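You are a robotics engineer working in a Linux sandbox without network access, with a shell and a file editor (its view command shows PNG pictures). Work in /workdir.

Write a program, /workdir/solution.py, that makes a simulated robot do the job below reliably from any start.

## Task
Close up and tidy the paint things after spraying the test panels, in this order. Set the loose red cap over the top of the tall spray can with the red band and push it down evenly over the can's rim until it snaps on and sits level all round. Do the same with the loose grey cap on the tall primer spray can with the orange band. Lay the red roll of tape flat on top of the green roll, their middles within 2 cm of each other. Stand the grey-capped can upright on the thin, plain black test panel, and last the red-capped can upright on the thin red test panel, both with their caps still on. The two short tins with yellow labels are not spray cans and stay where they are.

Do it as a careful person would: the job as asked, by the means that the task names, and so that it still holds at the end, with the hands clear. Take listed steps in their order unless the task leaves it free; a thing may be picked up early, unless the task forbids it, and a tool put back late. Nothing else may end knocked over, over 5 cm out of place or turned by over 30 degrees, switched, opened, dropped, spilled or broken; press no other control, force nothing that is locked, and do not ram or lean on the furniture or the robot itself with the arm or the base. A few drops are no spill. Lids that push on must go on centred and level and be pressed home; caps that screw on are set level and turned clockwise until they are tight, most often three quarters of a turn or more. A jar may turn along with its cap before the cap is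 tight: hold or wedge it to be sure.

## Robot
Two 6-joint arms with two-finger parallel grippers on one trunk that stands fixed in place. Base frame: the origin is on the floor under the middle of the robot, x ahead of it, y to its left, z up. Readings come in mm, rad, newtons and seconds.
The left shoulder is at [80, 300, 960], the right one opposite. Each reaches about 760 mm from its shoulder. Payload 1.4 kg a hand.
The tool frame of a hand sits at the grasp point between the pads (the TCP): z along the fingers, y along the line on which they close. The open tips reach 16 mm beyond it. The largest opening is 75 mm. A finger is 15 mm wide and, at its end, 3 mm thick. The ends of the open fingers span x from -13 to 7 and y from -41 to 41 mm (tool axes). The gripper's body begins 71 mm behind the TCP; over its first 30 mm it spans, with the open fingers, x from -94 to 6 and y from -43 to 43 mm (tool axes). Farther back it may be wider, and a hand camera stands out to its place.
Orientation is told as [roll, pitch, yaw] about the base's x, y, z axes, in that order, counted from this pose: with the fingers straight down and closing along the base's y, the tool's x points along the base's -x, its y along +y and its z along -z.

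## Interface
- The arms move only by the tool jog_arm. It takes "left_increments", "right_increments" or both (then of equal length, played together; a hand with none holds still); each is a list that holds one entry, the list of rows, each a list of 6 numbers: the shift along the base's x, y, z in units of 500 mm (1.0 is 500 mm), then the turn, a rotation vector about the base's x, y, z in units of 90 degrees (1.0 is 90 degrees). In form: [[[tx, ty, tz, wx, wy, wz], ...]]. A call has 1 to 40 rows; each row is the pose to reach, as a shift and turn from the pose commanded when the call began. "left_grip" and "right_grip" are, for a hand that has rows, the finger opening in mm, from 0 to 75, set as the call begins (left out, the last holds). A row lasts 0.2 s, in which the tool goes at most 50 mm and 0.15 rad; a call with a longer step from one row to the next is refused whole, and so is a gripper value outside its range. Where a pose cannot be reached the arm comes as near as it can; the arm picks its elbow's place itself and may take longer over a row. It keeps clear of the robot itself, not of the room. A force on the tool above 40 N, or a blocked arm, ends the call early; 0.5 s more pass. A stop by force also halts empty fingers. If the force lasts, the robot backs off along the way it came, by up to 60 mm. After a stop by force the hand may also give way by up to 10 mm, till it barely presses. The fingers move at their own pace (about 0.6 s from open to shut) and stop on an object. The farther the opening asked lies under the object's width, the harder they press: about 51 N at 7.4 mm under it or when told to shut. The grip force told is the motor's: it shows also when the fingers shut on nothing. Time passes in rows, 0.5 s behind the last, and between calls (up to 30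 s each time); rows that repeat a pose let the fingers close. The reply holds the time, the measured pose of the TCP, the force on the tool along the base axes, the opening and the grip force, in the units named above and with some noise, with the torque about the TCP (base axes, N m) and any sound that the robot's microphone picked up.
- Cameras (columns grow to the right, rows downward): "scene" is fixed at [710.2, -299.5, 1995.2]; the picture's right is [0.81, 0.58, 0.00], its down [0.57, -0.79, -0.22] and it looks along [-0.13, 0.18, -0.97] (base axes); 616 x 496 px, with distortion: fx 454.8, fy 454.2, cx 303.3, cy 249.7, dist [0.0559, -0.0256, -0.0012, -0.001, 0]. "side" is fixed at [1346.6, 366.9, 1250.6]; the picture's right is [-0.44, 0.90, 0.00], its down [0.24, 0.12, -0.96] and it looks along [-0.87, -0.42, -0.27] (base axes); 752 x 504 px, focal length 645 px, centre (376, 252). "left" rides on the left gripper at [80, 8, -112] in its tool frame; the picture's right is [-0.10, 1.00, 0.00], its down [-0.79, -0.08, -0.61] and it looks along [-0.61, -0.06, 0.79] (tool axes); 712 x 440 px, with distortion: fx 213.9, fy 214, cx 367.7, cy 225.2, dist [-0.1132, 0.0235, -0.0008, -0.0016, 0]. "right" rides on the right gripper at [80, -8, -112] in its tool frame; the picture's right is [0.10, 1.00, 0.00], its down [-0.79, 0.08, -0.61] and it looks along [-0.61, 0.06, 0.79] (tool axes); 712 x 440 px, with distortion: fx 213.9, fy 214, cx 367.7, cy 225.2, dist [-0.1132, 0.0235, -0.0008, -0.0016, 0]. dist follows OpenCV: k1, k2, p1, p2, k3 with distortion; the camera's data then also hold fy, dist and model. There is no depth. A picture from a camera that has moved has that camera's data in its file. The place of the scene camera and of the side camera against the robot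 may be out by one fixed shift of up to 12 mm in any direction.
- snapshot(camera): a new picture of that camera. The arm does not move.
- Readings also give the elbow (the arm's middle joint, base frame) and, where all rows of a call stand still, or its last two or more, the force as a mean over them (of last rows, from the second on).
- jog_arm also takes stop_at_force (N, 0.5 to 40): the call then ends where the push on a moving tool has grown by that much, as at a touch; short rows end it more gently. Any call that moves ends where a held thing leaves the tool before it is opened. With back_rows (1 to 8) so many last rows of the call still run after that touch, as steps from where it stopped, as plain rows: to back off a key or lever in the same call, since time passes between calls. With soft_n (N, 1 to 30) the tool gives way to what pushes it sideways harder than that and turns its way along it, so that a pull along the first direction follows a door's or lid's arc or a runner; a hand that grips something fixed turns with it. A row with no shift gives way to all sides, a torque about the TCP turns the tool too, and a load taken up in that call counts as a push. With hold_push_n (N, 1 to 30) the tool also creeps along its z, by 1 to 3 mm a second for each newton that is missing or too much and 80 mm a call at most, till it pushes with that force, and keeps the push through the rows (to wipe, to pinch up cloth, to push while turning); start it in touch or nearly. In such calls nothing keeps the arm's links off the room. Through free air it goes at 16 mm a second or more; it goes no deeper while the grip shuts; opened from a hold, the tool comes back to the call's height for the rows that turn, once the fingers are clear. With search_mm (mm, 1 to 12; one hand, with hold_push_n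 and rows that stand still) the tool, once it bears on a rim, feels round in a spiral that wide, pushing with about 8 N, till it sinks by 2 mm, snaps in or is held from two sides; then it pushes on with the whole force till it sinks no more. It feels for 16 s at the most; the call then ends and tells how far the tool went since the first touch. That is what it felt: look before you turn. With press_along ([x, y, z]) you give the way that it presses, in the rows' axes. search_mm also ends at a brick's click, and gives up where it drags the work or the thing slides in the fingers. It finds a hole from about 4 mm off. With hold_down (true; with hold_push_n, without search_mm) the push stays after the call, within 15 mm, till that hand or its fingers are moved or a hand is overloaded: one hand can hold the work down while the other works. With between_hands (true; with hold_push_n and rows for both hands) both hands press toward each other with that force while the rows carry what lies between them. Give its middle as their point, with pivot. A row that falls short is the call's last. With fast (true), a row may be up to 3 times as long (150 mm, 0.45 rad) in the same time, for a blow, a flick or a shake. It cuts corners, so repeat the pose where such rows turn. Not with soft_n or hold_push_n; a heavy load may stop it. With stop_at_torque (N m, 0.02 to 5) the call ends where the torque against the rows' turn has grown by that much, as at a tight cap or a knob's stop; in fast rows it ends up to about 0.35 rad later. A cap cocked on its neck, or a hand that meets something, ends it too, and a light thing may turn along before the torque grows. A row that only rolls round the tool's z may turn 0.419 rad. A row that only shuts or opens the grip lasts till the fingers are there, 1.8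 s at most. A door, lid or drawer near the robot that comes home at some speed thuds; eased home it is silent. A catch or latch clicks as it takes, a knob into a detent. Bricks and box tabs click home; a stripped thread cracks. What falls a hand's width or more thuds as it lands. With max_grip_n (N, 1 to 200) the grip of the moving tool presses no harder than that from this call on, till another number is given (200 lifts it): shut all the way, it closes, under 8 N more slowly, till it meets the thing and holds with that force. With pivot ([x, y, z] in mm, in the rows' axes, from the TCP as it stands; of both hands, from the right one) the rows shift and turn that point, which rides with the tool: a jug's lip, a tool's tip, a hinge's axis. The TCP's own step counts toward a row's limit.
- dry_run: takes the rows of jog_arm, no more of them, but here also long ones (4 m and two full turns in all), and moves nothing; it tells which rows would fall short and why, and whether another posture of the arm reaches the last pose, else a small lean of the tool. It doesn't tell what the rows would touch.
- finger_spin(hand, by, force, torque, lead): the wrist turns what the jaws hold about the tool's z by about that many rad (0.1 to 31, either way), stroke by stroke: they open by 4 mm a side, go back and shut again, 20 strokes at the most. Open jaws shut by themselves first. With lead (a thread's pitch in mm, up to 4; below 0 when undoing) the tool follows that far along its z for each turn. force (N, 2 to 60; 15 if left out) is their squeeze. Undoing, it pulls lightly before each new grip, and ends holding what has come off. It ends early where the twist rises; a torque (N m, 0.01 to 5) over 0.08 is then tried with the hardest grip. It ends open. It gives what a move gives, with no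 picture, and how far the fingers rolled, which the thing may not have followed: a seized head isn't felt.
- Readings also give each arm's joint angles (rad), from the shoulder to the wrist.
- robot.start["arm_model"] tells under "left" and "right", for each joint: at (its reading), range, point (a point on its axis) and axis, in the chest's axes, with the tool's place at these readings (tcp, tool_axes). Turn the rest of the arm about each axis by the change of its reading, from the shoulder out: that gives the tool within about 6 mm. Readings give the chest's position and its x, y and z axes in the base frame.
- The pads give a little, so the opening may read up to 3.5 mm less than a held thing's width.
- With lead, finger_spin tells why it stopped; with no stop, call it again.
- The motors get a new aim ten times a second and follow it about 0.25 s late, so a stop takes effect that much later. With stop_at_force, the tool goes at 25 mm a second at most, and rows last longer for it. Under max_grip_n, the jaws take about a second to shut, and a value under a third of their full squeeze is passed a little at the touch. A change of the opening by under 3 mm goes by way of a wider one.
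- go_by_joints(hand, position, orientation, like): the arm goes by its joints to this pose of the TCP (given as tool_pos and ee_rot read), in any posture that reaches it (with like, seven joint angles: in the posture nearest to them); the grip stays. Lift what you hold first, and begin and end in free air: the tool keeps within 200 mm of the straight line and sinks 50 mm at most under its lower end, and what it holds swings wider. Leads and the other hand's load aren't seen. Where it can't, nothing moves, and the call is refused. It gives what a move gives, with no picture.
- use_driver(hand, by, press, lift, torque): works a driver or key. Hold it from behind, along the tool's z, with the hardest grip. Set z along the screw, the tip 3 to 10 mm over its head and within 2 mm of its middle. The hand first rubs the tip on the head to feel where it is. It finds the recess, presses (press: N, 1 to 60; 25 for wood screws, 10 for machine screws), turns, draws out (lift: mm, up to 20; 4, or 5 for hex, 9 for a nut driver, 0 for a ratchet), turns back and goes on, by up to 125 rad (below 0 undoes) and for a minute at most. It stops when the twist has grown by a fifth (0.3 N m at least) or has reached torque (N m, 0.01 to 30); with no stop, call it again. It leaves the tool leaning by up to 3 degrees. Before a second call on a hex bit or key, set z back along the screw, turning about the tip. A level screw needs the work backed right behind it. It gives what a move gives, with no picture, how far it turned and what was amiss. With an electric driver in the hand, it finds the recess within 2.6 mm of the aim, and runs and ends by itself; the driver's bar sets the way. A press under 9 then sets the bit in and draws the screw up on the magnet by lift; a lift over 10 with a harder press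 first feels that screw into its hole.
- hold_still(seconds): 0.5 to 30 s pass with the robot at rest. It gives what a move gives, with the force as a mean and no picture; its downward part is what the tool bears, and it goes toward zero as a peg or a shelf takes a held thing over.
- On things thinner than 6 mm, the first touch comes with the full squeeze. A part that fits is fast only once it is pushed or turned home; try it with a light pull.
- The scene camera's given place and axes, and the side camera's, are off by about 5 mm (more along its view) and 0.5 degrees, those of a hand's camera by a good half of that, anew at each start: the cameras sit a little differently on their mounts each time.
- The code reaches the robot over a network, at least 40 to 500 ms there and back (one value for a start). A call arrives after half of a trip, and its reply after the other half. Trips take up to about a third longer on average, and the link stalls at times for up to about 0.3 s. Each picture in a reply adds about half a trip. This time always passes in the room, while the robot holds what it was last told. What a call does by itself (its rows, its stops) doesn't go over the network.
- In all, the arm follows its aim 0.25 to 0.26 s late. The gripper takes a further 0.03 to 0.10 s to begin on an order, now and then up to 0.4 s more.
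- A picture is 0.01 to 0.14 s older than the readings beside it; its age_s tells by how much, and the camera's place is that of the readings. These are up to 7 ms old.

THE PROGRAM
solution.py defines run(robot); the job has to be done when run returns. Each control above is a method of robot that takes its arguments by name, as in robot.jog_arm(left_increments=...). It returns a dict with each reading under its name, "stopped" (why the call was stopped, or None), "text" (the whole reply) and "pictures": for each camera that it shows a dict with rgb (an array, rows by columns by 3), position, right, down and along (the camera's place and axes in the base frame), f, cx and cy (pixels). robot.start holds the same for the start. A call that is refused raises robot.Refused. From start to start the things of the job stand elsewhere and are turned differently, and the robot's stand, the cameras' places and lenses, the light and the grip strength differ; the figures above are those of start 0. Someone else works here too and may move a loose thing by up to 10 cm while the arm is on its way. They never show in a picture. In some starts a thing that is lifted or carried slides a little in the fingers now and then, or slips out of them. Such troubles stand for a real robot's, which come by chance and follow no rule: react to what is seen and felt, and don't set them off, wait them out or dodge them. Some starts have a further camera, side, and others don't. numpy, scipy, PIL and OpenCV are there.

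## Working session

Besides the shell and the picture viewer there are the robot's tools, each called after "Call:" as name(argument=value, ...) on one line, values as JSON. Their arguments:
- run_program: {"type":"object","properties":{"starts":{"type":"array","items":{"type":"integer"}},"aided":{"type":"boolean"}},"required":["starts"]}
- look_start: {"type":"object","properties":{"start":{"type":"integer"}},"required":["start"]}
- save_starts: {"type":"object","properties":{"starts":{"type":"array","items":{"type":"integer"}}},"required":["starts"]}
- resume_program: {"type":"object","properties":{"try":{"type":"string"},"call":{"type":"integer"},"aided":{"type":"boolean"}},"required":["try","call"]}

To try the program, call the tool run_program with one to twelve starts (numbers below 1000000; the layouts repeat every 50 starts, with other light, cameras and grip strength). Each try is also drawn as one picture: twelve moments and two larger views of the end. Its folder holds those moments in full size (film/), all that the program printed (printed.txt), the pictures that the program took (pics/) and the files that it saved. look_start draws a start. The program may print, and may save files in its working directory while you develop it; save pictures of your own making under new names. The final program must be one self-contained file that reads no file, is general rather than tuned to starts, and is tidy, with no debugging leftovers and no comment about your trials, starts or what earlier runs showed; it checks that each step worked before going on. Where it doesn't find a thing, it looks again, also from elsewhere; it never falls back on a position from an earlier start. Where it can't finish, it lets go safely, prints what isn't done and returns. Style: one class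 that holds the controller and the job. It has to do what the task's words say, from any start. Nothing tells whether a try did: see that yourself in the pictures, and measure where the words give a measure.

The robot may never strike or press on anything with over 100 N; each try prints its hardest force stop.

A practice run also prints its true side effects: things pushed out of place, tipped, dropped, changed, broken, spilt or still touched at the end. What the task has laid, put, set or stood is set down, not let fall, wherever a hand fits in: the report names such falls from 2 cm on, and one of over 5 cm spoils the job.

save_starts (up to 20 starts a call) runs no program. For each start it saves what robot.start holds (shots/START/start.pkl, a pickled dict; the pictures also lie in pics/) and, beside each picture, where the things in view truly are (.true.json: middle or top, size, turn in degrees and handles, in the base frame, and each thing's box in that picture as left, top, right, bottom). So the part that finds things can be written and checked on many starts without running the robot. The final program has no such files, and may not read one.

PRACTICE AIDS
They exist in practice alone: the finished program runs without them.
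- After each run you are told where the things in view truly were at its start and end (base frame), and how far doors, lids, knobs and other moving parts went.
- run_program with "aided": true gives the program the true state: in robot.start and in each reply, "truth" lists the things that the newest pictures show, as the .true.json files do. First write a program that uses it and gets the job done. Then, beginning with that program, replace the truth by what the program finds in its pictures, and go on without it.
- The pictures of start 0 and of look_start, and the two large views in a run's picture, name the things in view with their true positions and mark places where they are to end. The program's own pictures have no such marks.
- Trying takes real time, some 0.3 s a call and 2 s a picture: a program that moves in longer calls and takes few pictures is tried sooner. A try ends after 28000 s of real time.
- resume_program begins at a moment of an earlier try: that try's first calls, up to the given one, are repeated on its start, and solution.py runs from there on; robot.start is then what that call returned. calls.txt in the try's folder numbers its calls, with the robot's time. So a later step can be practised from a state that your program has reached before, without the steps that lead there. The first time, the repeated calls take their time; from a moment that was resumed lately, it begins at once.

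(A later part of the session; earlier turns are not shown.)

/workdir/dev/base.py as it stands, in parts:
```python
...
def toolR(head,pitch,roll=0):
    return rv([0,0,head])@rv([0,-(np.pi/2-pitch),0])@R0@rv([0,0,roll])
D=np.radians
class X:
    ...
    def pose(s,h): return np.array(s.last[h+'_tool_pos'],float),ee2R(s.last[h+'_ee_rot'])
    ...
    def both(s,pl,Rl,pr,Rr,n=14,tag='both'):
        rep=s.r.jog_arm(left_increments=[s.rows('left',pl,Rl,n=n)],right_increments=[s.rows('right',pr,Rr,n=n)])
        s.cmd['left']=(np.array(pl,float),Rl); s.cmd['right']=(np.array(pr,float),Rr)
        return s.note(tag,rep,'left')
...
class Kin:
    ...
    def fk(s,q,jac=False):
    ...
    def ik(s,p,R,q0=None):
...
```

```bash
cd /workdir; cat dev/viz.py dev/fit0.py dev/e5.py dev/e4.py
```

```text
import numpy as np, cv2, pickle, sys
sys.path.insert(0,'/workdir/dev')
from base import *
class Cam:
    def __init__(s,p):
        s.p=np.array(p['position'],float); s.R=Rot.from_matrix(np.array([p['right'],p['down'],p['along']]).T).as_matrix()
        s.f=np.array([p['f'],p.get('fy',p['f'])]); s.c=np.array([p['cx'],p['cy']]); s.d=np.array(p.get('dist',np.zeros(5)),float); s.rgb=p['rgb']
    def pc(s,P):
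        z=np.maximum(P[...,2],1e-3); x=P[...,0]/z;y=P[...,1]/z; r2=x*x+y*y;k1,k2,p1,p2,k3=s.d
        g=1+k1*r2+k2*r2**2+k3*r2**3
        return np.stack([x*g+2*p1*x*y+p2*(r2+2*x*x),y*g+p1*(r2+2*y*y)+2*p2*x*y],-1)*s.f+s.c
    def proj(s,P): return s.pc((np.array(P)-s.p)@s.R)
def circle(c,r,z,n=48):
    a=np.linspace(0,2*np.pi,n); return np.c_[c[0]+r*np.cos(a),c[1]+r*np.sin(a),np.full(n,z)]
def draw(im,uv,k,col,closed=False):
    uv=np.clip(uv,-3000,3000)
    cv2.polylines(im,[np.round(((uv+.5)*k-.5)*16).astype(np.int32)],closed,col,1,cv2.LINE_AA,4)
def overlay(cam,truth,k=2):
    im=cv2.resize(cam.rgb[...,::-1],None,fx=k,fy=k,interpolation=cv2.INTER_CUBIC)
    for o in truth:
        if o['name'] in('spray can','lid','small wax polish tin','insulating tape'):
            if ((np.array(o['centre'])-cam.p)@cam.R)[2]<30: continue
            for z in o['foot_top_z']: draw(im,cam.proj(circle(o['centre'],o['size'][0]/2,z)),k,(0,255,0))
    return im
"""analysis fitter: camera pose from the true objects"""
import sys; sys.path.insert(0,'/workdir/dev')
from viz import *
class Shape:
    def __init__(s,rows):
        s.r=np.array([r[0] for r in rows],float); s.z=np.array([r[1] for r in rows],float); s.mark=[r[2] for r in rows]
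    def outline(s,eye,step=3.):
        P=[];T=[];K=[]
        d=np.hypot(eye[0],eye[1]); a0=np.arctan2(eye[1],eye[0])
        dr=np.diff(s.r);dz=np.diff(s.z);ln=np.hypot(dr,dz);nr=dz/ln;nz=-dr/ln
        # face i faces the eye where nr*d*cos(a) > lim
        lim=nr*s.r[:-1]-nz*(eye[2]-s.z[:-1])
        for i in range(len(ln)):
            if abs(nr[i]*d)>abs(lim[i]):
                al=np.arccos(lim[i]/(nr[i]*d)); n=max(1,int(ln[i]/step)); t=(np.arange(n)+.5)/n
                for a in (a0+al,a0-al):
                    r=s.r[i]+dr[i]*t; P.append(np.c_[r*np.cos(a),r*np.sin(a),s.z[i]+dz[i]*t]); T.append(np.tile([dr[i]*np.cos(a),dr[i]*np.sin(a),dz[i]],(n,1))/ln[i]); K+=[100+i]*n
        for i in range(1,len(ln)):
            n=int(2*np.pi*s.r[i]/step); a=(np.arange(n)+.5)*2*np.pi/n
            f0=nr[i-1]*d*np.cos(a)>lim[i-1]; f1=nr[i]*d*np.cos(a)>lim[i]
            a=a[(f0|f1) if s.mark[i] else (f0^f1)]+a0
            P.append(np.c_[s.r[i]*np.cos(a),s.r[i]*np.sin(a),np.full(len(a),s.z[i])]); T.append(np.c_[-np.sin(a),np.cos(a),0*a]); K+=[i]*len(a)
        P=np.vstack(P);T=np.vstack(T);K=np.array(K)
        v=eye-P; v/=np.linalg.norm(v,axis=1)[:,None]
        Q=P[:,None]+v[:,None]*np.array([1.5,3,5,8,12,17,23,30,40,55])[None,:,None]
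        o=np.argsort(s.z,kind='stable')
        ins=(np.hypot(Q[...,0],Q[...,1])<np.interp(Q[...,2],s.z[o],s.r[o],left=0,right=0)-.4).any(1)
        return P[~ins],T[~ins],K[~ins]
CAPP=[(33,0,1),(32.6,22,0),(32.2,44,0),(31.3,48,0),(29,50.5,0),(25,51.5,0),(0,51.5,0)]
TINP=[(0,0,0),(36,0,0),(37,1.5,0),(37,3,0),(36,4.5,1),(36,67,1),(37,68.5,0),(37,71,0),(36,72,0)]
CANP=[(0,0,0),(32,0,0),(33,1.5,0),(33,4,1),(33,141,0),(31.7,146,1),(31.7,148,0),(30.5,149.5,0),(27.5,156,0),(23,161.5,0),(16,166,0),(16.5,167.5,0),(15.5,169,0),(7.5,169,0),(7.5,178,0),(6.5,179,0),(0,179,0)]
TAPEP=[(0,0,0),(31,0,0),(31,19,1),(19,19,1),(0,19,0)]
SH={'small wax polish tin':Shape(TINP+[(r,z+72,m) for r,z,m in CAPP]),'spray can':Shape(CANP),'insulating tape':Shape(TAPEP)}
def panel_outline(eye,step=3.):
    P=[];T=[];K=[]
    for n,h,w in (((1,0),50,37.5),((-1,0),50,37.5),((0,1),37.5,50),((0,-1),37.5,50)):
        n=np.array(n+(0,),float);t=np.array([-n[1],n[0],0]);u=np.arange(-w+step,w-1,step)
        z=0 if eye@n>h else 5
        P.append(n*h+u[:,None]*t+[0,0,z]);T.append(np.tile(t,(len(u),1)));K+=[int(z)]*len(u)
    return np.vstack(P),np.vstack(T),np.array(K)
def samp(im,uv):
    sh=uv.shape[:-1]; m=uv.reshape(sh[0],-1,2).astype(np.float32)
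    return cv2.remap(im,m,None,cv2.INTER_LINEAR,borderMode=cv2.BORDER_REPLICATE).reshape(sh+(-1,))
def edges(im,uv,nn,W,sig):
    t=np.arange(-W-.5,W+.51,.5); tt=np.c_[-nn[:,1],nn[:,0]]
    pr=samp(im,uv[:,None,None]+nn[:,None,None]*t[None,:,None,None]+tt[:,None,None]*np.array([-1.5,0,1.5])[None,None,:,None]).mean(2)
    g=np.linalg.norm(pr[:,2:]-pr[:,:-2],axis=2); t=t[1:-1]
    pk=np.zeros_like(g,bool); pk[:,1:-1]=(g[:,1:-1]>=g[:,2:])&(g[:,1:-1]>g[:,:-2])
    sc=np.sqrt(g)*np.exp(-t**2/2/sig**2)*pk; j=np.clip(sc.argmax(1),1,len(t)-2); i=np.arange(len(j))
    a,b,c=g[i,j-1],g[i,j],g[i,j+1]; off=np.clip((a-c)/(2*(a-2*b+c)-1e-9),-1,1)*.5
    return t[j]+off,b*pk[i,j]
def samples(cam,truth):
    out=[]
    for o in truth:
        if o['name'] in SH or o['name']=='paint test panel':
            c=np.r_[o['centre'][:2],850.]
            pc=(np.array(o['centre'])-cam.p)@cam.R
            if pc[2]<40 or abs(pc[0])>1.3*pc[2]: continue
            step=max(1.5,np.linalg.norm(pc)/cam.f[0]*2.5)
            if o['name'] in SH: P,T,K=SH[o['name']].outline(cam.p-c,step)
            else:
                Ro=rv([0,0,D(o['yaw'])]); P,T,K=panel_outline((cam.p-c)@Ro,step); P=P@Ro.T;T=T@Ro.T
            uv=cam.proj(P+c); h,w=cam.rgb.shape[:2]; pc=(P+c-cam.p)@cam.R
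            ok=(uv[:,0]>3)&(uv[:,0]<w-4)&(uv[:,1]>3)&(uv[:,1]<h-4)&(np.hypot(pc[:,0],pc[:,1])<1.7*pc[:,2])
            if ok.sum(): out.append((o['name'],c,P[ok],T[ok],K[ok]))
    return out
def moved(cam,x,piv):
    import copy
    c=copy.copy(cam); R=rv(x[3:]); c.p=piv+R@(cam.p-piv)+x[:3]; c.R=R@cam.R; return c
def normals(cam,P,T):
    uv=cam.proj(P); t=cam.proj(P+T*.5)-uv; t/=np.linalg.norm(t,axis=1)[:,None]+1e-9; return uv,np.c_[-t[:,1],t[:,0]]
def fitcam(cam,truth,piv,axis=None,side=None):
    im=cv2.GaussianBlur(cam.rgb.astype(np.float32)/255,(0,0),.6)
    if axis is not None:
        best=(-1,None); ib=cv2.GaussianBlur(im,(0,0),1.2)
        for a in D(np.arange(-9,9.1,.4)):
            c0=moved(cam,np.r_[0,0,0,axis*a],piv); S=samples(c0,truth)
            if not S: continue
            P=np.vstack([s[2]+s[1] for s in S]);T=np.vstack([s[3] for s in S])
            for b in D(np.arange(-3,3.1,.4)):
                c=moved(c0,np.r_[0,0,0,side*b],piv); uv,nn=normals(c,P,T)
                g=np.linalg.norm(samp(ib,uv+nn)-samp(ib,uv-nn),axis=1); sc=np.minimum(g,.15).mean()
                if sc>best[0]: best=(sc,c)
        if best[1] is None: return None
        cam=best[1]
    for W in (5,4,3,3,2,2,2,2):
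        S=samples(cam,truth)
        if not S: return None
        P=np.vstack([s[2]+s[1] for s in S]);T=np.vstack([s[3] for s in S])
        uv,nn=normals(cam,P,T); r,g=edges(im,uv,nn,W+1,W*.7)
        J=np.array([((moved(cam,e*h,cam.p).proj(P)-uv)*nn).sum(1)/h for e,h in zip(np.eye(6),[.1]*3+[1e-3]*3)]).T
        x=np.zeros(6)
        for k in range(4):
            w=np.minimum(1,g/.06)/(1+((r-J@x)/(.25*W))**2)**2
            H=J.T@(J*w[:,None])+np.diag([1/25]*3+[1/.03**2]*3); x=np.linalg.solve(H,J.T@(w*r))
        cam=moved(cam,x,cam.p)
    return cam,S,r-J@x,w,nn,np.linalg.inv(H)
if __name__=='__main__':
    import glob
    res=[]
    for f in sorted(glob.glob('/workdir/runs/008_start*/log.pkl')):
        L=pickle.load(open(f,'rb')); T0=L[0][1]['truth']
        for t,r in L[1:]:
            if 'left_tool_pos' in r: last=r
            for h,p in r['pictures'].items():
                if h=='scene': T0=r['truth']; continue
                k=Kin(L[0][1]['arm_model'][h]); q=np.array(last[h+'_joint angles']); _,_,J,PP=k.fk(q,True)
                cam=Cam(p); o=fitcam(cam,r['truth'],PP[3],J[3:,3]/200,J[3:,4]/200)
                if o is None: continue
                c2=o[0]; w=lg(c2.R@cam.R.T); Rt=ee2R(last[h+'_ee_rot']); tcp=np.array(last[h+'_tool_pos'])
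                dt=c2.p+rv(w)@(tcp-cam.p)-tcp; dw=c2.p+rv(w)@(PP[3]-cam.p)-PP[3]
                print(f[-14:-8],h[0],t[:4],'rot(tool)',np.degrees(w@Rt),'dTCP',dt.round(1),'dwrist',dw.round(1),'sd',np.degrees(np.sqrt(np.diag(o[5])[3:])).max().round(2),'in',(o[3]>.4).mean().round(2),len(o[3]))
                res.append(dict(f=f,h=h,t=t,q=q,cam=cam,fit=o,last=last,kin=k))
    pickle.dump(res,open('/workdir/dev/fits.pkl','wb'))
def run(robot):
    x=X(robot)
    try:
        x.both([380,300,1000],toolR(0,D(90)),[380,-300,1000],toolR(0,D(90)),n=4)
        x.both([300,300,1100],toolR(0,D(30)),[300,-300,1100],toolR(0,D(30)))
        T=x.snap('scene','park')['truth']
        for h,sg in (('left',1),('right',-1)):
            def pick(n): return np.array(max([o for o in T if o['name']==n],key=lambda o:sg*o['centre'][1])['centre'])
            def look(c,pitch,d,z,tag):
                hd=np.arctan2(c[1]-sg*300,c[0]-60); R=toolR(hd,D(pitch)); u=np.array([np.cos(hd),np.sin(hd),0])
                p=c-u*d; p[2]=z
                x.move(h,p,R,hold=1); x.snap(h,tag); return p,R
            c=pick('lid'); k=pick('spray can'); pn=pick('paint test panel')
            look(c,12,130,990,'cap'); p,R=look(c,12,65,958,'cap')
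            x.move(h,p+[-30,0,130],R)
            look(k,12,70,1090,'can'); p,R=look(k,12,0,1078,'can')
            x.move(h,p+[0,0,30],R)
            look(pn,50,60,1020,'panel')
            if h=='right':
                for o in T:
                    if o['name']=='insulating tape':
                        look(np.array(o['centre']),60,30,1000,'tape'); look(np.array(o['centre']),60,15,900,'tape'); x.move(h,x.cmd[h][0]+[-20,0,100])
            x.move(h,[300,sg*300,1100],toolR(0,D(30)))
    finally: x.save()
def run(robot):
    x=X(robot)
    def rep_l(rep):
        for o in rep['truth']:
            if o['name'] in('lid','spray can') and o['centre'][1]>0: print('    ',o['name'],o['centre'],o['tilt'],o['foot_top_z'])
    try:
        k=Kin(AM['left']); p0,R0_=x.pose('left')
        q0,_=k.ik(p0,R0_,np.array(x.last['left_joint angles']))
        _,_,J,_=k.fk(q0,True)
        def row(F):
            q=q0.copy(); q[k.idx]+=J[:3].T@[0,0,-F]/1000/KP
            p,R=k.fk(q); return list(np.r_[(p-p0)/500,lg(R@R0_.T)/(np.pi/2)])
        for Fm in (10,14,18,24):
            up=list(np.arange(2,Fm+.1,2)); Fs=up+[Fm]+up[-2::-1]+[0]
            rep=x.note(f'push{Fm}',robot.jog_arm(left_increments=[[row(F) for F in Fs]]),'left')
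            print([l for l in rep['text'].split('\n') if not l.startswith(('right','chest','left_elb','left_grip','t:','left_tool','left_ee','left joints'))])
            rep_l(x.snap('left'))
            if rep['stopped']: break
        x.snap('side')
    finally: x.save()
```

View /workdir/start0/pics/000_side.png

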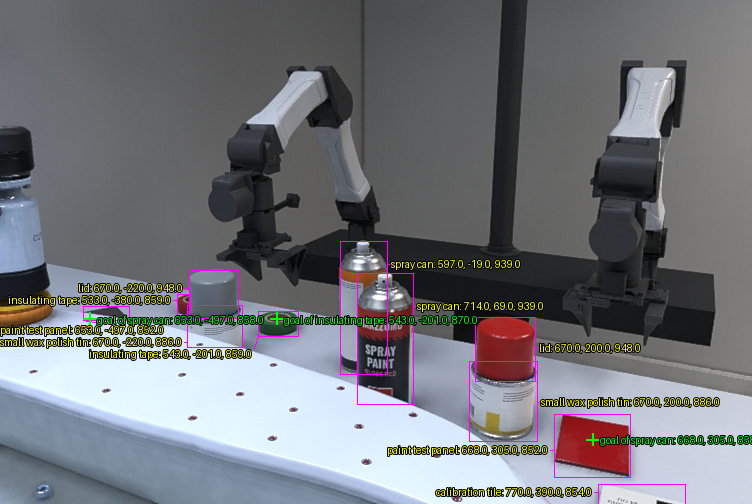

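```bash
cd /workdir; cat > dev/mont.py <<'E'
import sys,pickle,cv2,numpy as np,glob
def grid(ims,nc):
    h=max(i.shape[0] for i in ims);w=max(i.shape[1] for i in ims)
    ims=[cv2.copyMakeBorder(i,0,h-i.shape[0],0,w-i.shape[1],0) for i in ims]
    while len(ims)%nc: ims.append(np.zeros_like(ims[0]))
    return np.vstack([np.hstack(ims[i:i+nc]) for i in range(0,len(ims),nc)])
E
python -c "
import sys; sys.path.insert(0,'dev')
from mont import *
ims=[]
for f in sorted(glob.glob('runs/009*/log.pkl'))[:6]:
    L=pickle.load(open(f,'rb'))
    for t,r in L[1:]:
        if 'scene' in r['pictures']: ims.append(r['pictures']['scene']['rgb'][...,::-1])
cv2.imwrite('view/a.png',grid(ims,3))
ims=[]
for f in sorted(glob.glob('runs/009*/log.pkl'))[:3]:
    L=pickle.load(open(f,'rb'))
    for t,r in L[1:]:
        for c in ('left','right'):
            if c in r['pictures']: ims.append(r['pictures'][c]['rgb'][...,::-1])
cv2.imwrite('view/b.png',grid(ims,2))
"
```

```text
(no output)
```

View /workdir/view/a.png

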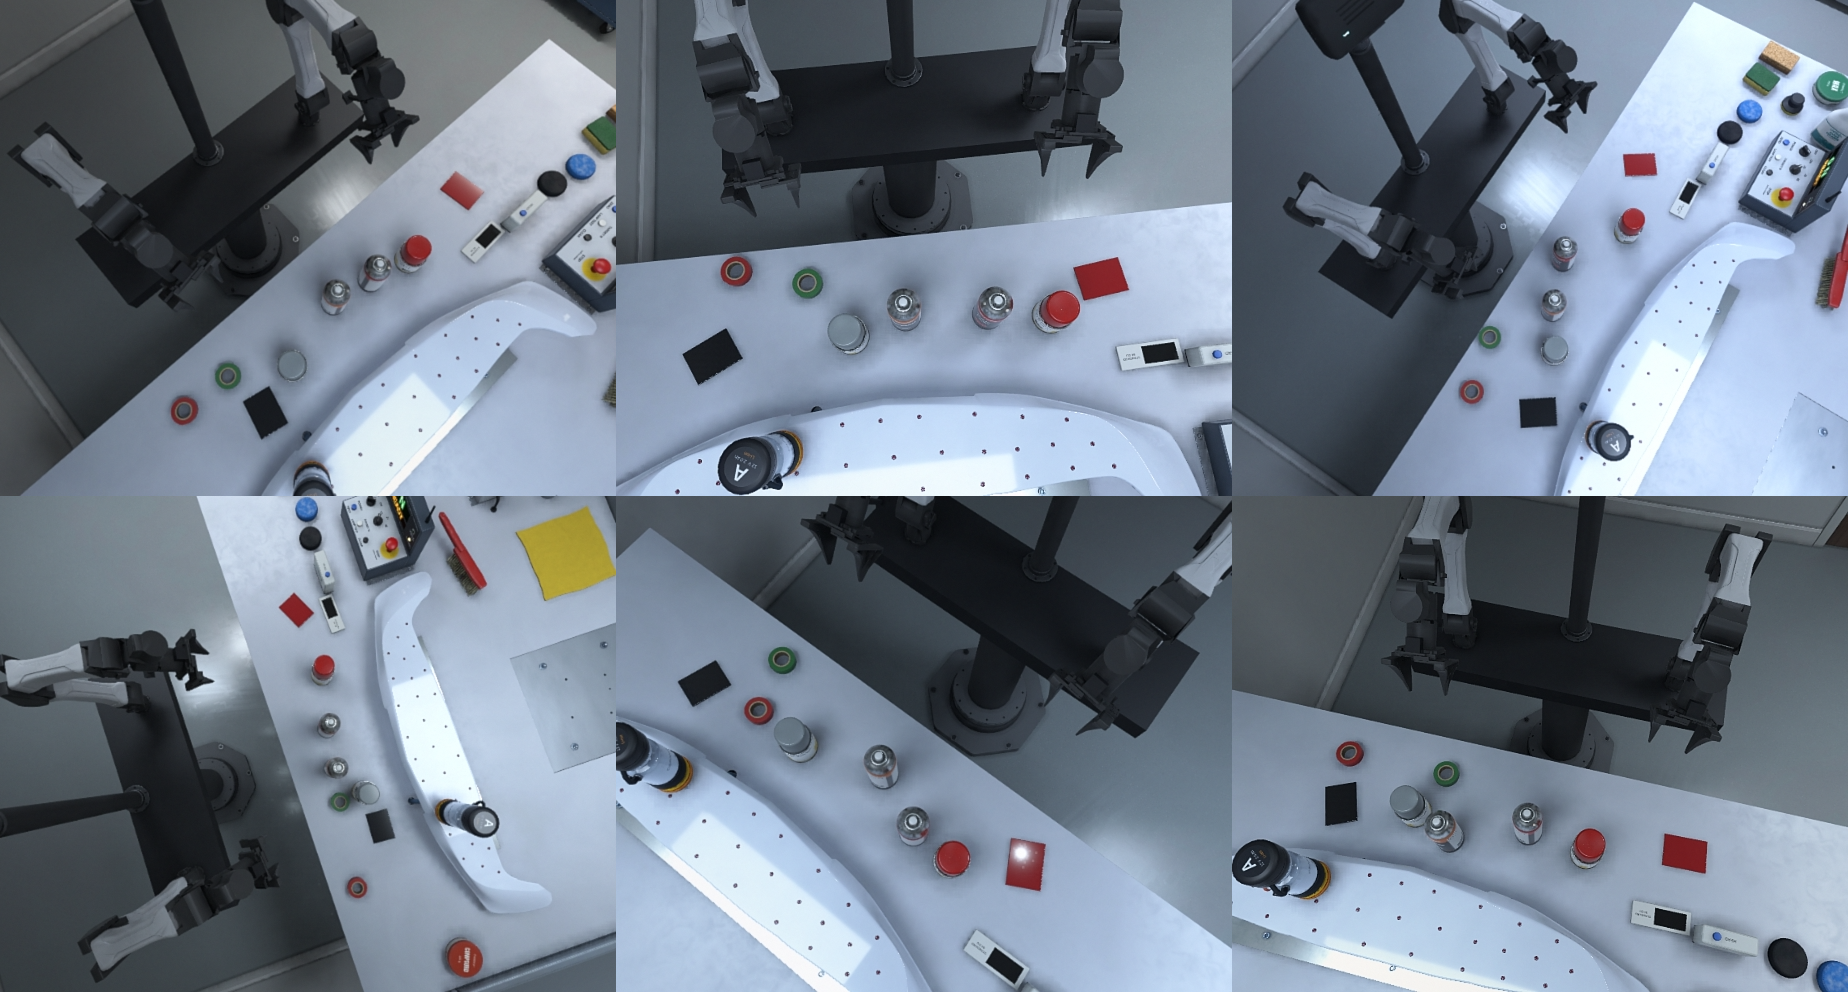

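View /workdir/view/b.png

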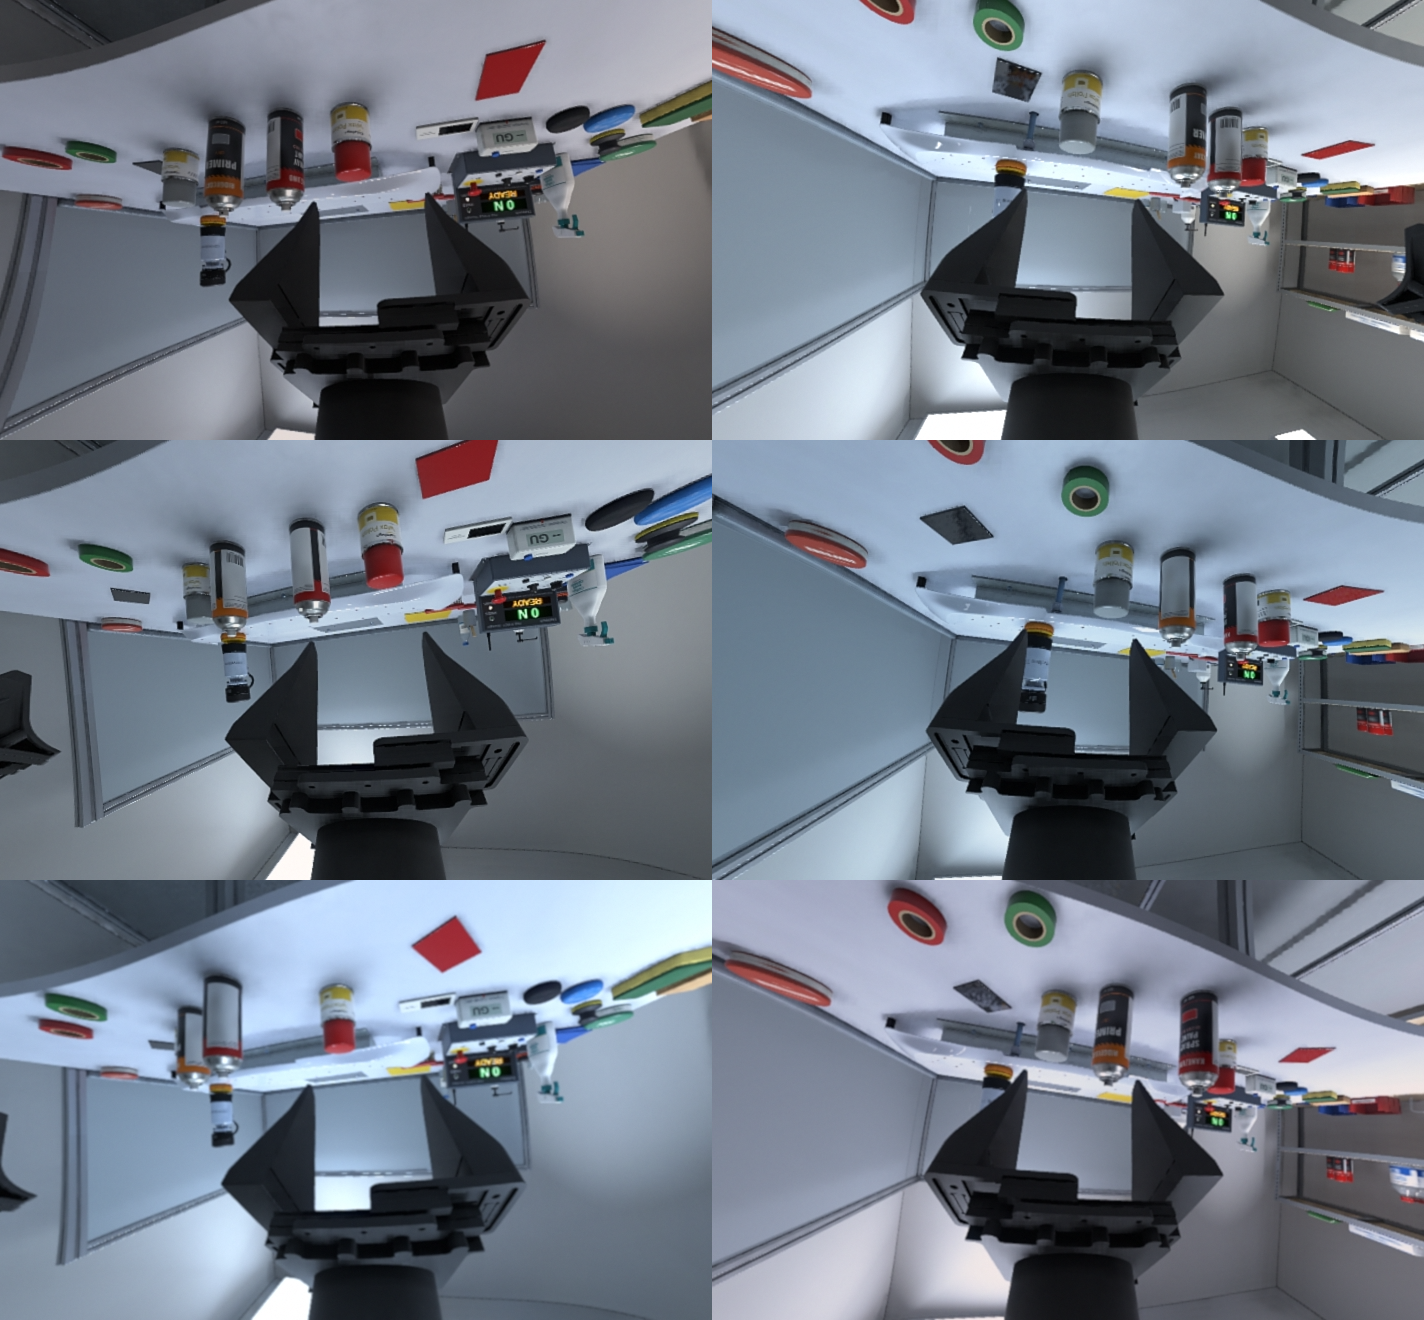

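```bash
cd /workdir; python -c "
import sys; sys.path.insert(0,'dev')
from mont import *
ims=[]
for f in ['runs/004_start1/log.pkl']:
    L=pickle.load(open(f,'rb'))
    for t,r in L[1:]:
        for c in ('left','right'):
            if c in r['pictures']: ims.append(r['pictures'][c]['rgb'][...,::-1]); print(t,c)
cv2.imwrite('view/a.png',grid(ims[-6:],2))
ims=[]
L=pickle.load(open('runs/008_start9/log.pkl','rb'))
for t,r in L[1:]:
    for c in ('right',):
        if c in r['pictures']: ims.append(r['pictures'][c]['rgb'][...,::-1]); print(t,c,[o['centre'] for o in r['truth'] if o['name']=='insulating tape'])
cv2.imwrite('view/b.png',grid([i for k,i in enumerate(ims) if k!=2],2))
"
```

```text
snap left
snap left
snap left
snap left
snap left
snap left
snap left
snap left
snap left
snap left
snap left
snap left
snap left
snap left
cap right [[526.0, -467.0, 859.0], [525.0, -228.0, 859.0]]
cap right [[526.0, -467.0, 859.0], [525.0, -228.0, 859.0]]
can right [[526.0, -467.0, 859.0], [525.0, -228.0, 859.0]]
can right [[526.0, -467.0, 859.0], [525.0, -228.0, 859.0]]
panel right [[526.0, -467.0, 859.0], [525.0, -228.0, 859.0]]
tape right [[526.0, -467.0, 859.0], [525.0, -228.0, 859.0]]
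tape right [[556.0, -509.0, 860.0], [525.0, -228.0, 859.0]]
tape right [[572.0, -531.0, 859.0], [525.0, -228.0, 859.0]]
tape right [[572.0, -531.0, 859.0], [525.0, -228.0, 859.0]]
```

View /workdir/view/a.png

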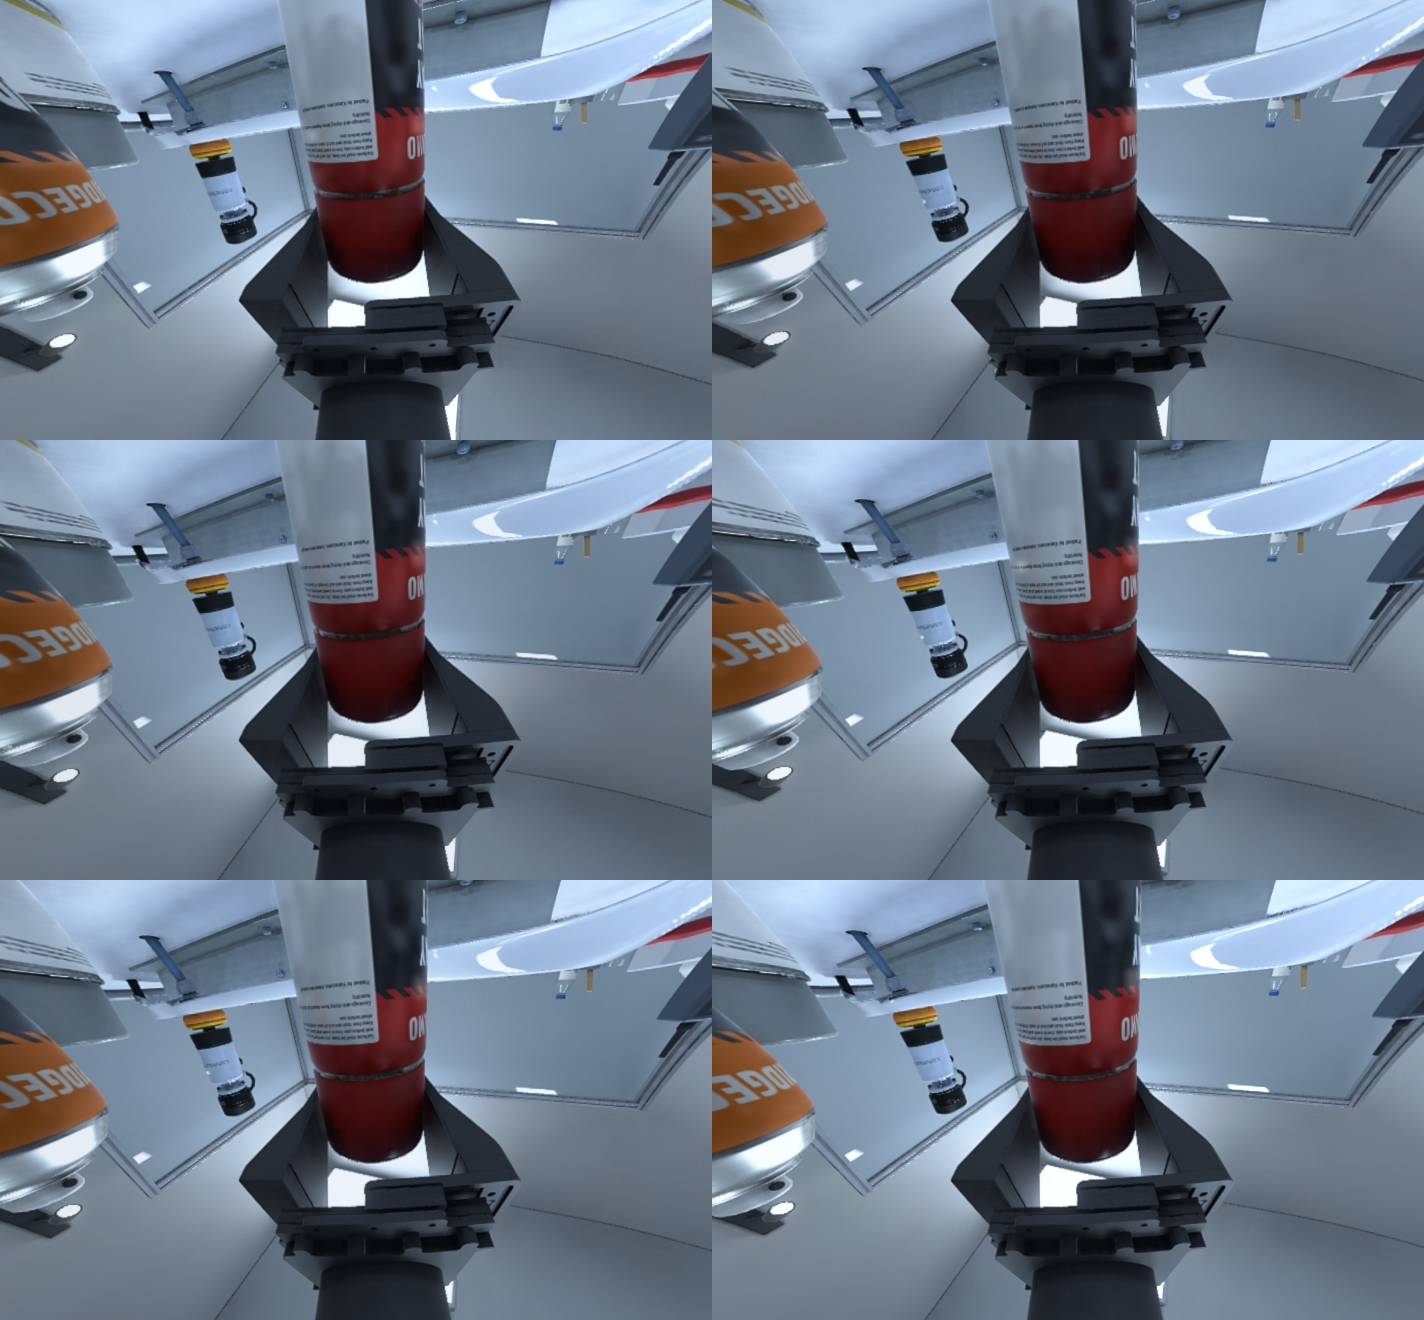

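View /workdir/view/b.png

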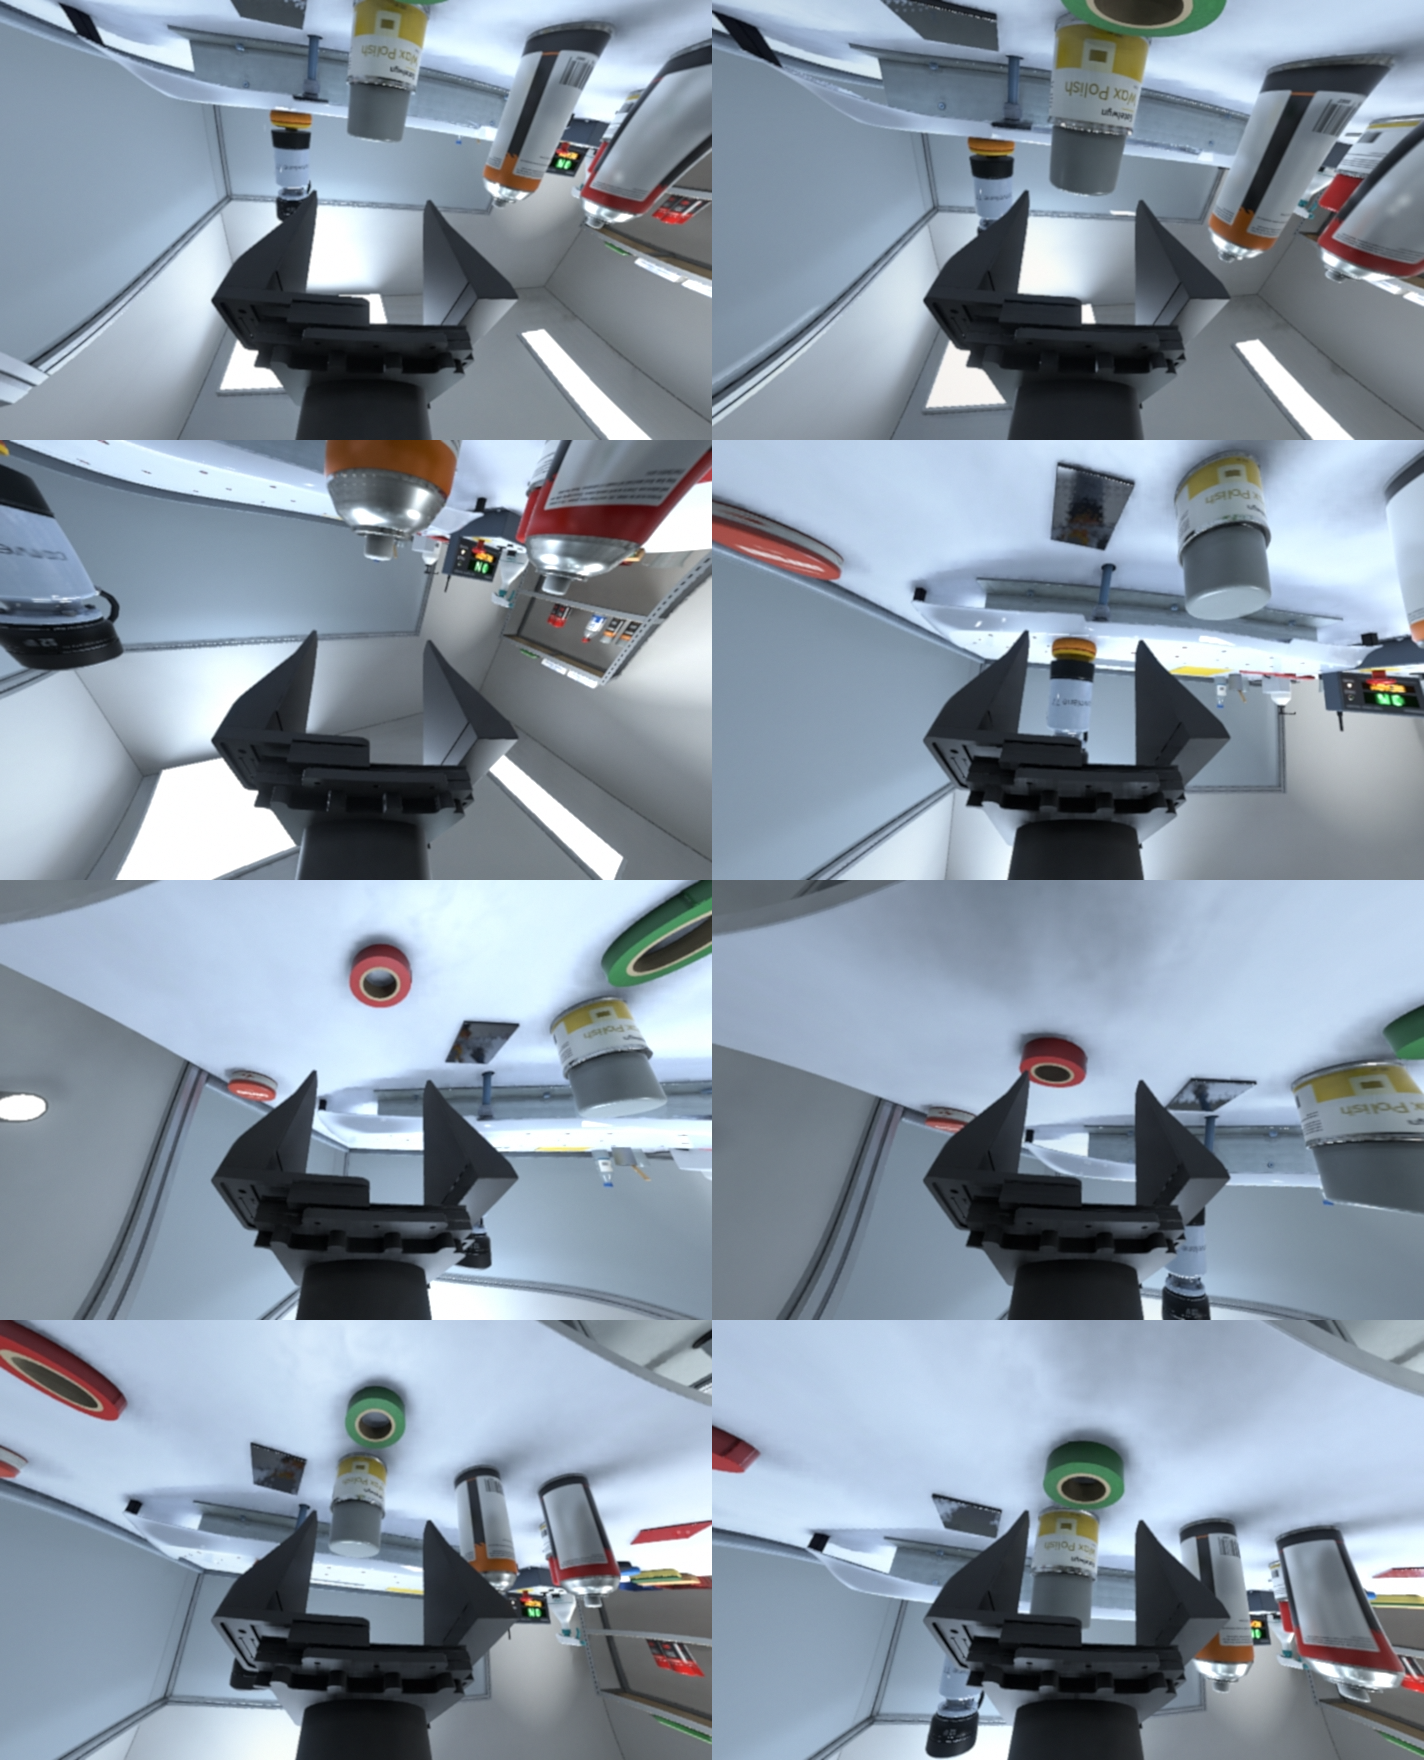

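```bash
cd /workdir; cat > dev/e7.py <<'E'
def run(robot):
    x=X(robot)
    global print
    print=lambda *a,**k:None
    out=[]
    rng=np.random.default_rng(1)
    try:
        x.both([385,300,990],toolR(0,D(90)),[385,-300,990],toolR(0,D(90)),n=3)
        x.both([350,260,1090],toolR(D(-8),D(42)),[350,-260,1090],toolR(D(8),D(42)),n=9)
        K={h:Kin(robot.start['arm_model'][h]) for h in('left','right')}
        for c,pt in (([520,0,1150],20),([650,0,1150],8)):
            T={'left':(np.array(c)+[0,250,0.],toolR(0,D(pt))),'right':(np.array(c)+[0,-250,0.],toolR(0,D(pt)))}
            x.both(*T['left'],*T['right'],n=8)
            q0={h:K[h].ik(*T[h],np.array(x.last[h+'_joint angles']))[0] for h in K}
            seq=[0,.01,.02,.03,.04,.06,.05,.04,.03,.02,.01,0,-.02,-.05,0,0]
            for k,a in enumerate(seq):
                P={}
                for h in K:
                    q=q0[h].copy(); q[K[h].idx]+=a*np.array([.5,.5,.5,1,1,1]); P[h]=(q,K[h].fk(q))
                rep=x.both(*P['left'][1],*P['right'][1],n=1 if k%2 else 2)
                for h in K: out.append((h,a,P[h][0],np.array(rep[h+'_joint angles']),x.pose(h),P[h][1],rep['t']))
    finally: pickle.dump(out,open('out.pkl','wb'))
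E
cat dev/base.py dev/e7.py > solution.py
python -c "
import pickle,numpy as np
s=pickle.load(open('shots/0/start.pkl','rb'))
np.set_printoptions(precision=3,suppress=True)
for k,v in s['arm_model']['left'].items(): print(k,np.array(v))
print(s['left_joint angles'],s['left_tool_pos'],s['left_ee_rot'])
print({k:v for k,v in s['pictures']['left'].items() if k!='rgb'})
print(s.keys())
"
```

```text
at [ 0.005  0.467  0.     1.626  1.046  1.564 -0.006]
range [[-2.583  3.019]
 [-1.536  2.059]
 [ 0.     0.   ]
 [ 0.035  3.054]
 [-1.536  1.536]
 [ 0.035  3.107]
 [-2.059  2.059]]
point [[ 60.  300.  -40.9]
 [ 80.  299.9   0. ]
 [ 80.  299.9   0. ]
 [198.8 299.3 235.7]
 [441.1 298.2 165.4]
 [480.7 298.1  91.5]
 [441.3 298.   56.1]]
axis [[ 0.     0.    -1.   ]
 [ 0.005  1.     0.   ]
 [ 0.     0.     0.   ]
 [ 0.005  1.     0.   ]
 [ 0.005  1.     0.   ]
 [ 1.    -0.005  0.002]
 [-0.002  0.006  1.   ]]
slides [False False False False False False False]
tcp [397.6 297.6 -75. ]
tool_axes [[-1.     0.01  -0.002]
 [ 0.01   1.    -0.006]
 [ 0.002 -0.006 -1.   ]]
[0.005, 0.468, 0.0, 1.627, 1.045, 1.564, -0.005] [397.6, 297.7, 885.0] [-0.007, -0.002, -0.01]
{'position': array([317.5, 306.8, 996. ]), 'right': array([ 0.106,  0.994, -0.006]), 'down': array([ 0.785, -0.08 ,  0.614]), 'along': array([ 0.61 , -0.07 , -0.789]), 'f': 213.9, 'cx': 367.7, 'cy': 225.2, 'fy': 214.0, 'dist': array([-0.113,  0.024, -0.001, -0.002,  0.   ]), 'model': 'radial', 'age_s': 0.021}
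dict_keys(['stopped', 'text', 't', 'left_tool_pos', 'left_ee_rot', 'left_wrist_force', 'left_wrist_torque', 'left_gripper_width', 'left_grip_force', 'left_joint angles', 'left_elbow', 'right_tool_pos', 'right_ee_rot', 'right_wrist_force', 'right_wrist_torque', 'right_gripper_width', 'right_grip_force', 'right_joint angles', 'right_elbow', 'chest position', 'chest axes', 'pictures', 'arm_model'])
```

Call:
run_program(starts=[1,4])

```text
start 1: the program ran to its end; ended at 41 s after 36 calls; force stops 0; side effects: none; picture: runs/010_start1/film.png
truly, at the start (base frame, mm): spray can middle [645.0, 77.0, 939.0], turned 166.0 degrees; spray can middle [536.0, -41.0, 939.0], turned 149.0 degrees; insulating tape middle [606.0, -368.0, 859.0], turned -24.0 degrees; insulating tape middle [452.0, -180.0, 859.0], turned -180.0 degrees; paint test panel middle [657.0, -519.0, 852.0], turned 40.0 degrees; paint test panel middle [595.0, 325.0, 852.0], turned -85.0 degrees; small wax polish tin middle [620.0, -220.0, 886.0], turned -90.0 degrees; small wax polish tin middle [620.0, 200.0, 886.0], turned -90.0 degrees; lid middle [620.0, -220.0, 948.0], turned -90.0 degrees; lid middle [620.0, 200.0, 948.0], turned -90.0 degrees; calibration tile middle [720.0, 390.0, 854.0], turned -88.0 degrees; read button middle [735.0, 492.0, 919.0], slid to -0.0 (shut 0.0, open 3.0); gloss meter middle [735.0, 520.0, 883.0], turned -90.0 degrees; orange polishing pad middle [826.0, -346.0, 969.0], turned -90.0 degrees; yellow backing plate middle [826.0, -346.0, 985.0], turned to 0.0 degrees (shut 0.0, open 360.0)
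truly, at the end (base frame, mm): spray can middle [645.0, 77.0, 939.0], turned 166.0 degrees; spray can middle [536.0, -41.0, 939.0], turned 149.0 degrees; insulating tape middle [606.0, -368.0, 859.0], turned -24.0 degrees; insulating tape middle [452.0, -180.0, 859.0], turned -180.0 degrees; paint test panel middle [657.0, -519.0, 852.0], turned 40.0 degrees; paint test panel middle [595.0, 325.0, 852.0], turned -85.0 degrees; battery pack middle [824.0, -345.0, 1172.0], turned -121.0 degrees; lid middle [620.0, 200.0, 948.0], turned -90.0 degrees; lid middle [620.0, -220.0, 948.0], turned -90.0 degrees; rotary polisher middle [829.0, -339.0, 1076.0], turned -121.0 degrees; speed dial middle [864.0, -341.0, 1078.0], turned to 50.0 degrees (shut 0.0, open 100.0); small wax polish tin middle [620.0, 200.0, 886.0], turned -90.0 degrees; yellow backing plate middle [826.0, -346.0, 985.0], turned to 0.0 degrees (shut 0.0, open 360.0); small wax polish tin middle [620.0, -220.0, 886.0], turned -90.0 degrees; orange polishing pad middle [826.0, -346.0, 969.0], turned -90.0 degrees; calibration tile middle [720.0, 390.0, 854.0], turned -88.0 degrees
truly, parts that move: read button slides from 0 (shut) to 3 (open) mm: -0 at the start, -0 to -0 on the way, -0 at the end; yellow backing plate turns from 0 (shut) to 360 (open) degrees: 0 at the start, 0 to 0 on the way, 0 at the end; speed dial turns from 0 (shut) to 100 (open) degrees: 50 at the start, 50 to 50 on the way, 50 at the end

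start 4: the program ran to its end; ended at 52 s after 36 calls; force stops 0; side effects: none; picture: runs/010_start4/film.png
truly, at the start (base frame, mm): spray can middle [534.0, 54.0, 939.0], turned -62.0 degrees; spray can middle [643.0, -104.0, 939.0], turned 149.0 degrees; insulating tape middle [535.0, -386.0, 859.0], turned -171.0 degrees; insulating tape middle [465.0, -174.0, 859.0], turned 129.0 degrees; paint test panel middle [640.0, -389.0, 852.0], turned -172.0 degrees; paint test panel middle [562.0, 410.0, 852.0], turned -80.0 degrees; small wax polish tin middle [620.0, -220.0, 886.0], turned -90.0 degrees; small wax polish tin middle [620.0, 200.0, 886.0], turned -90.0 degrees; lid middle [620.0, -220.0, 948.0], turned -90.0 degrees; lid middle [620.0, 200.0, 948.0], turned -90.0 degrees; calibration tile middle [720.0, 390.0, 854.0], turned -88.0 degrees; read button middle [735.0, 492.0, 919.0], slid to -0.0 (shut 0.0, open 3.0); gloss meter middle [735.0, 520.0, 883.0], turned -90.0 degrees; orange polishing pad middle [826.0, -346.0, 969.0], turned -90.0 degrees; yellow backing plate middle [826.0, -346.0, 985.0], turned to 0.0 degrees (shut 0.0, open 360.0)
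truly, at the end (base frame, mm): spray can middle [534.0, 54.0, 939.0], turned -62.0 degrees; spray can middle [643.0, -104.0, 939.0], turned 149.0 degrees; insulating tape middle [535.0, -386.0, 859.0], turned -171.0 degrees; insulating tape middle [465.0, -174.0, 859.0], turned 129.0 degrees; paint test panel middle [640.0, -389.0, 852.0], turned -172.0 degrees; paint test panel middle [562.0, 410.0, 852.0], turned -80.0 degrees; lid middle [620.0, 200.0, 948.0], turned -90.0 degrees; battery pack middle [824.0, -345.0, 1172.0], turned -121.0 degrees; lid middle [620.0, -220.0, 948.0], turned -90.0 degrees; rotary polisher middle [829.0, -339.0, 1076.0], turned -121.0 degrees; small wax polish tin middle [620.0, 200.0, 886.0], turned -90.0 degrees; speed dial middle [864.0, -341.0, 1078.0], turned to 50.0 degrees (shut 0.0, open 100.0); yellow backing plate middle [826.0, -346.0, 985.0], turned to 0.0 degrees (shut 0.0, open 360.0); small wax polish tin middle [620.0, -220.0, 886.0], turned -90.0 degrees; orange polishing pad middle [826.0, -346.0, 969.0], turned -90.0 degrees; calibration tile middle [720.0, 390.0, 854.0], turned -88.0 degrees
truly, parts that move: read button slides from 0 (shut) to 3 (open) mm: -0 at the start, -0 to -0 on the way, -0 at the end; yellow backing plate turns from 0 (shut) to 360 (open) degrees: 0 at the start, 0 to 0 on the way, 0 at the end; speed dial turns from 0 (shut) to 100 (open) degrees: 50 at the start, 50 to 50 on the way, 50 at the end
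```

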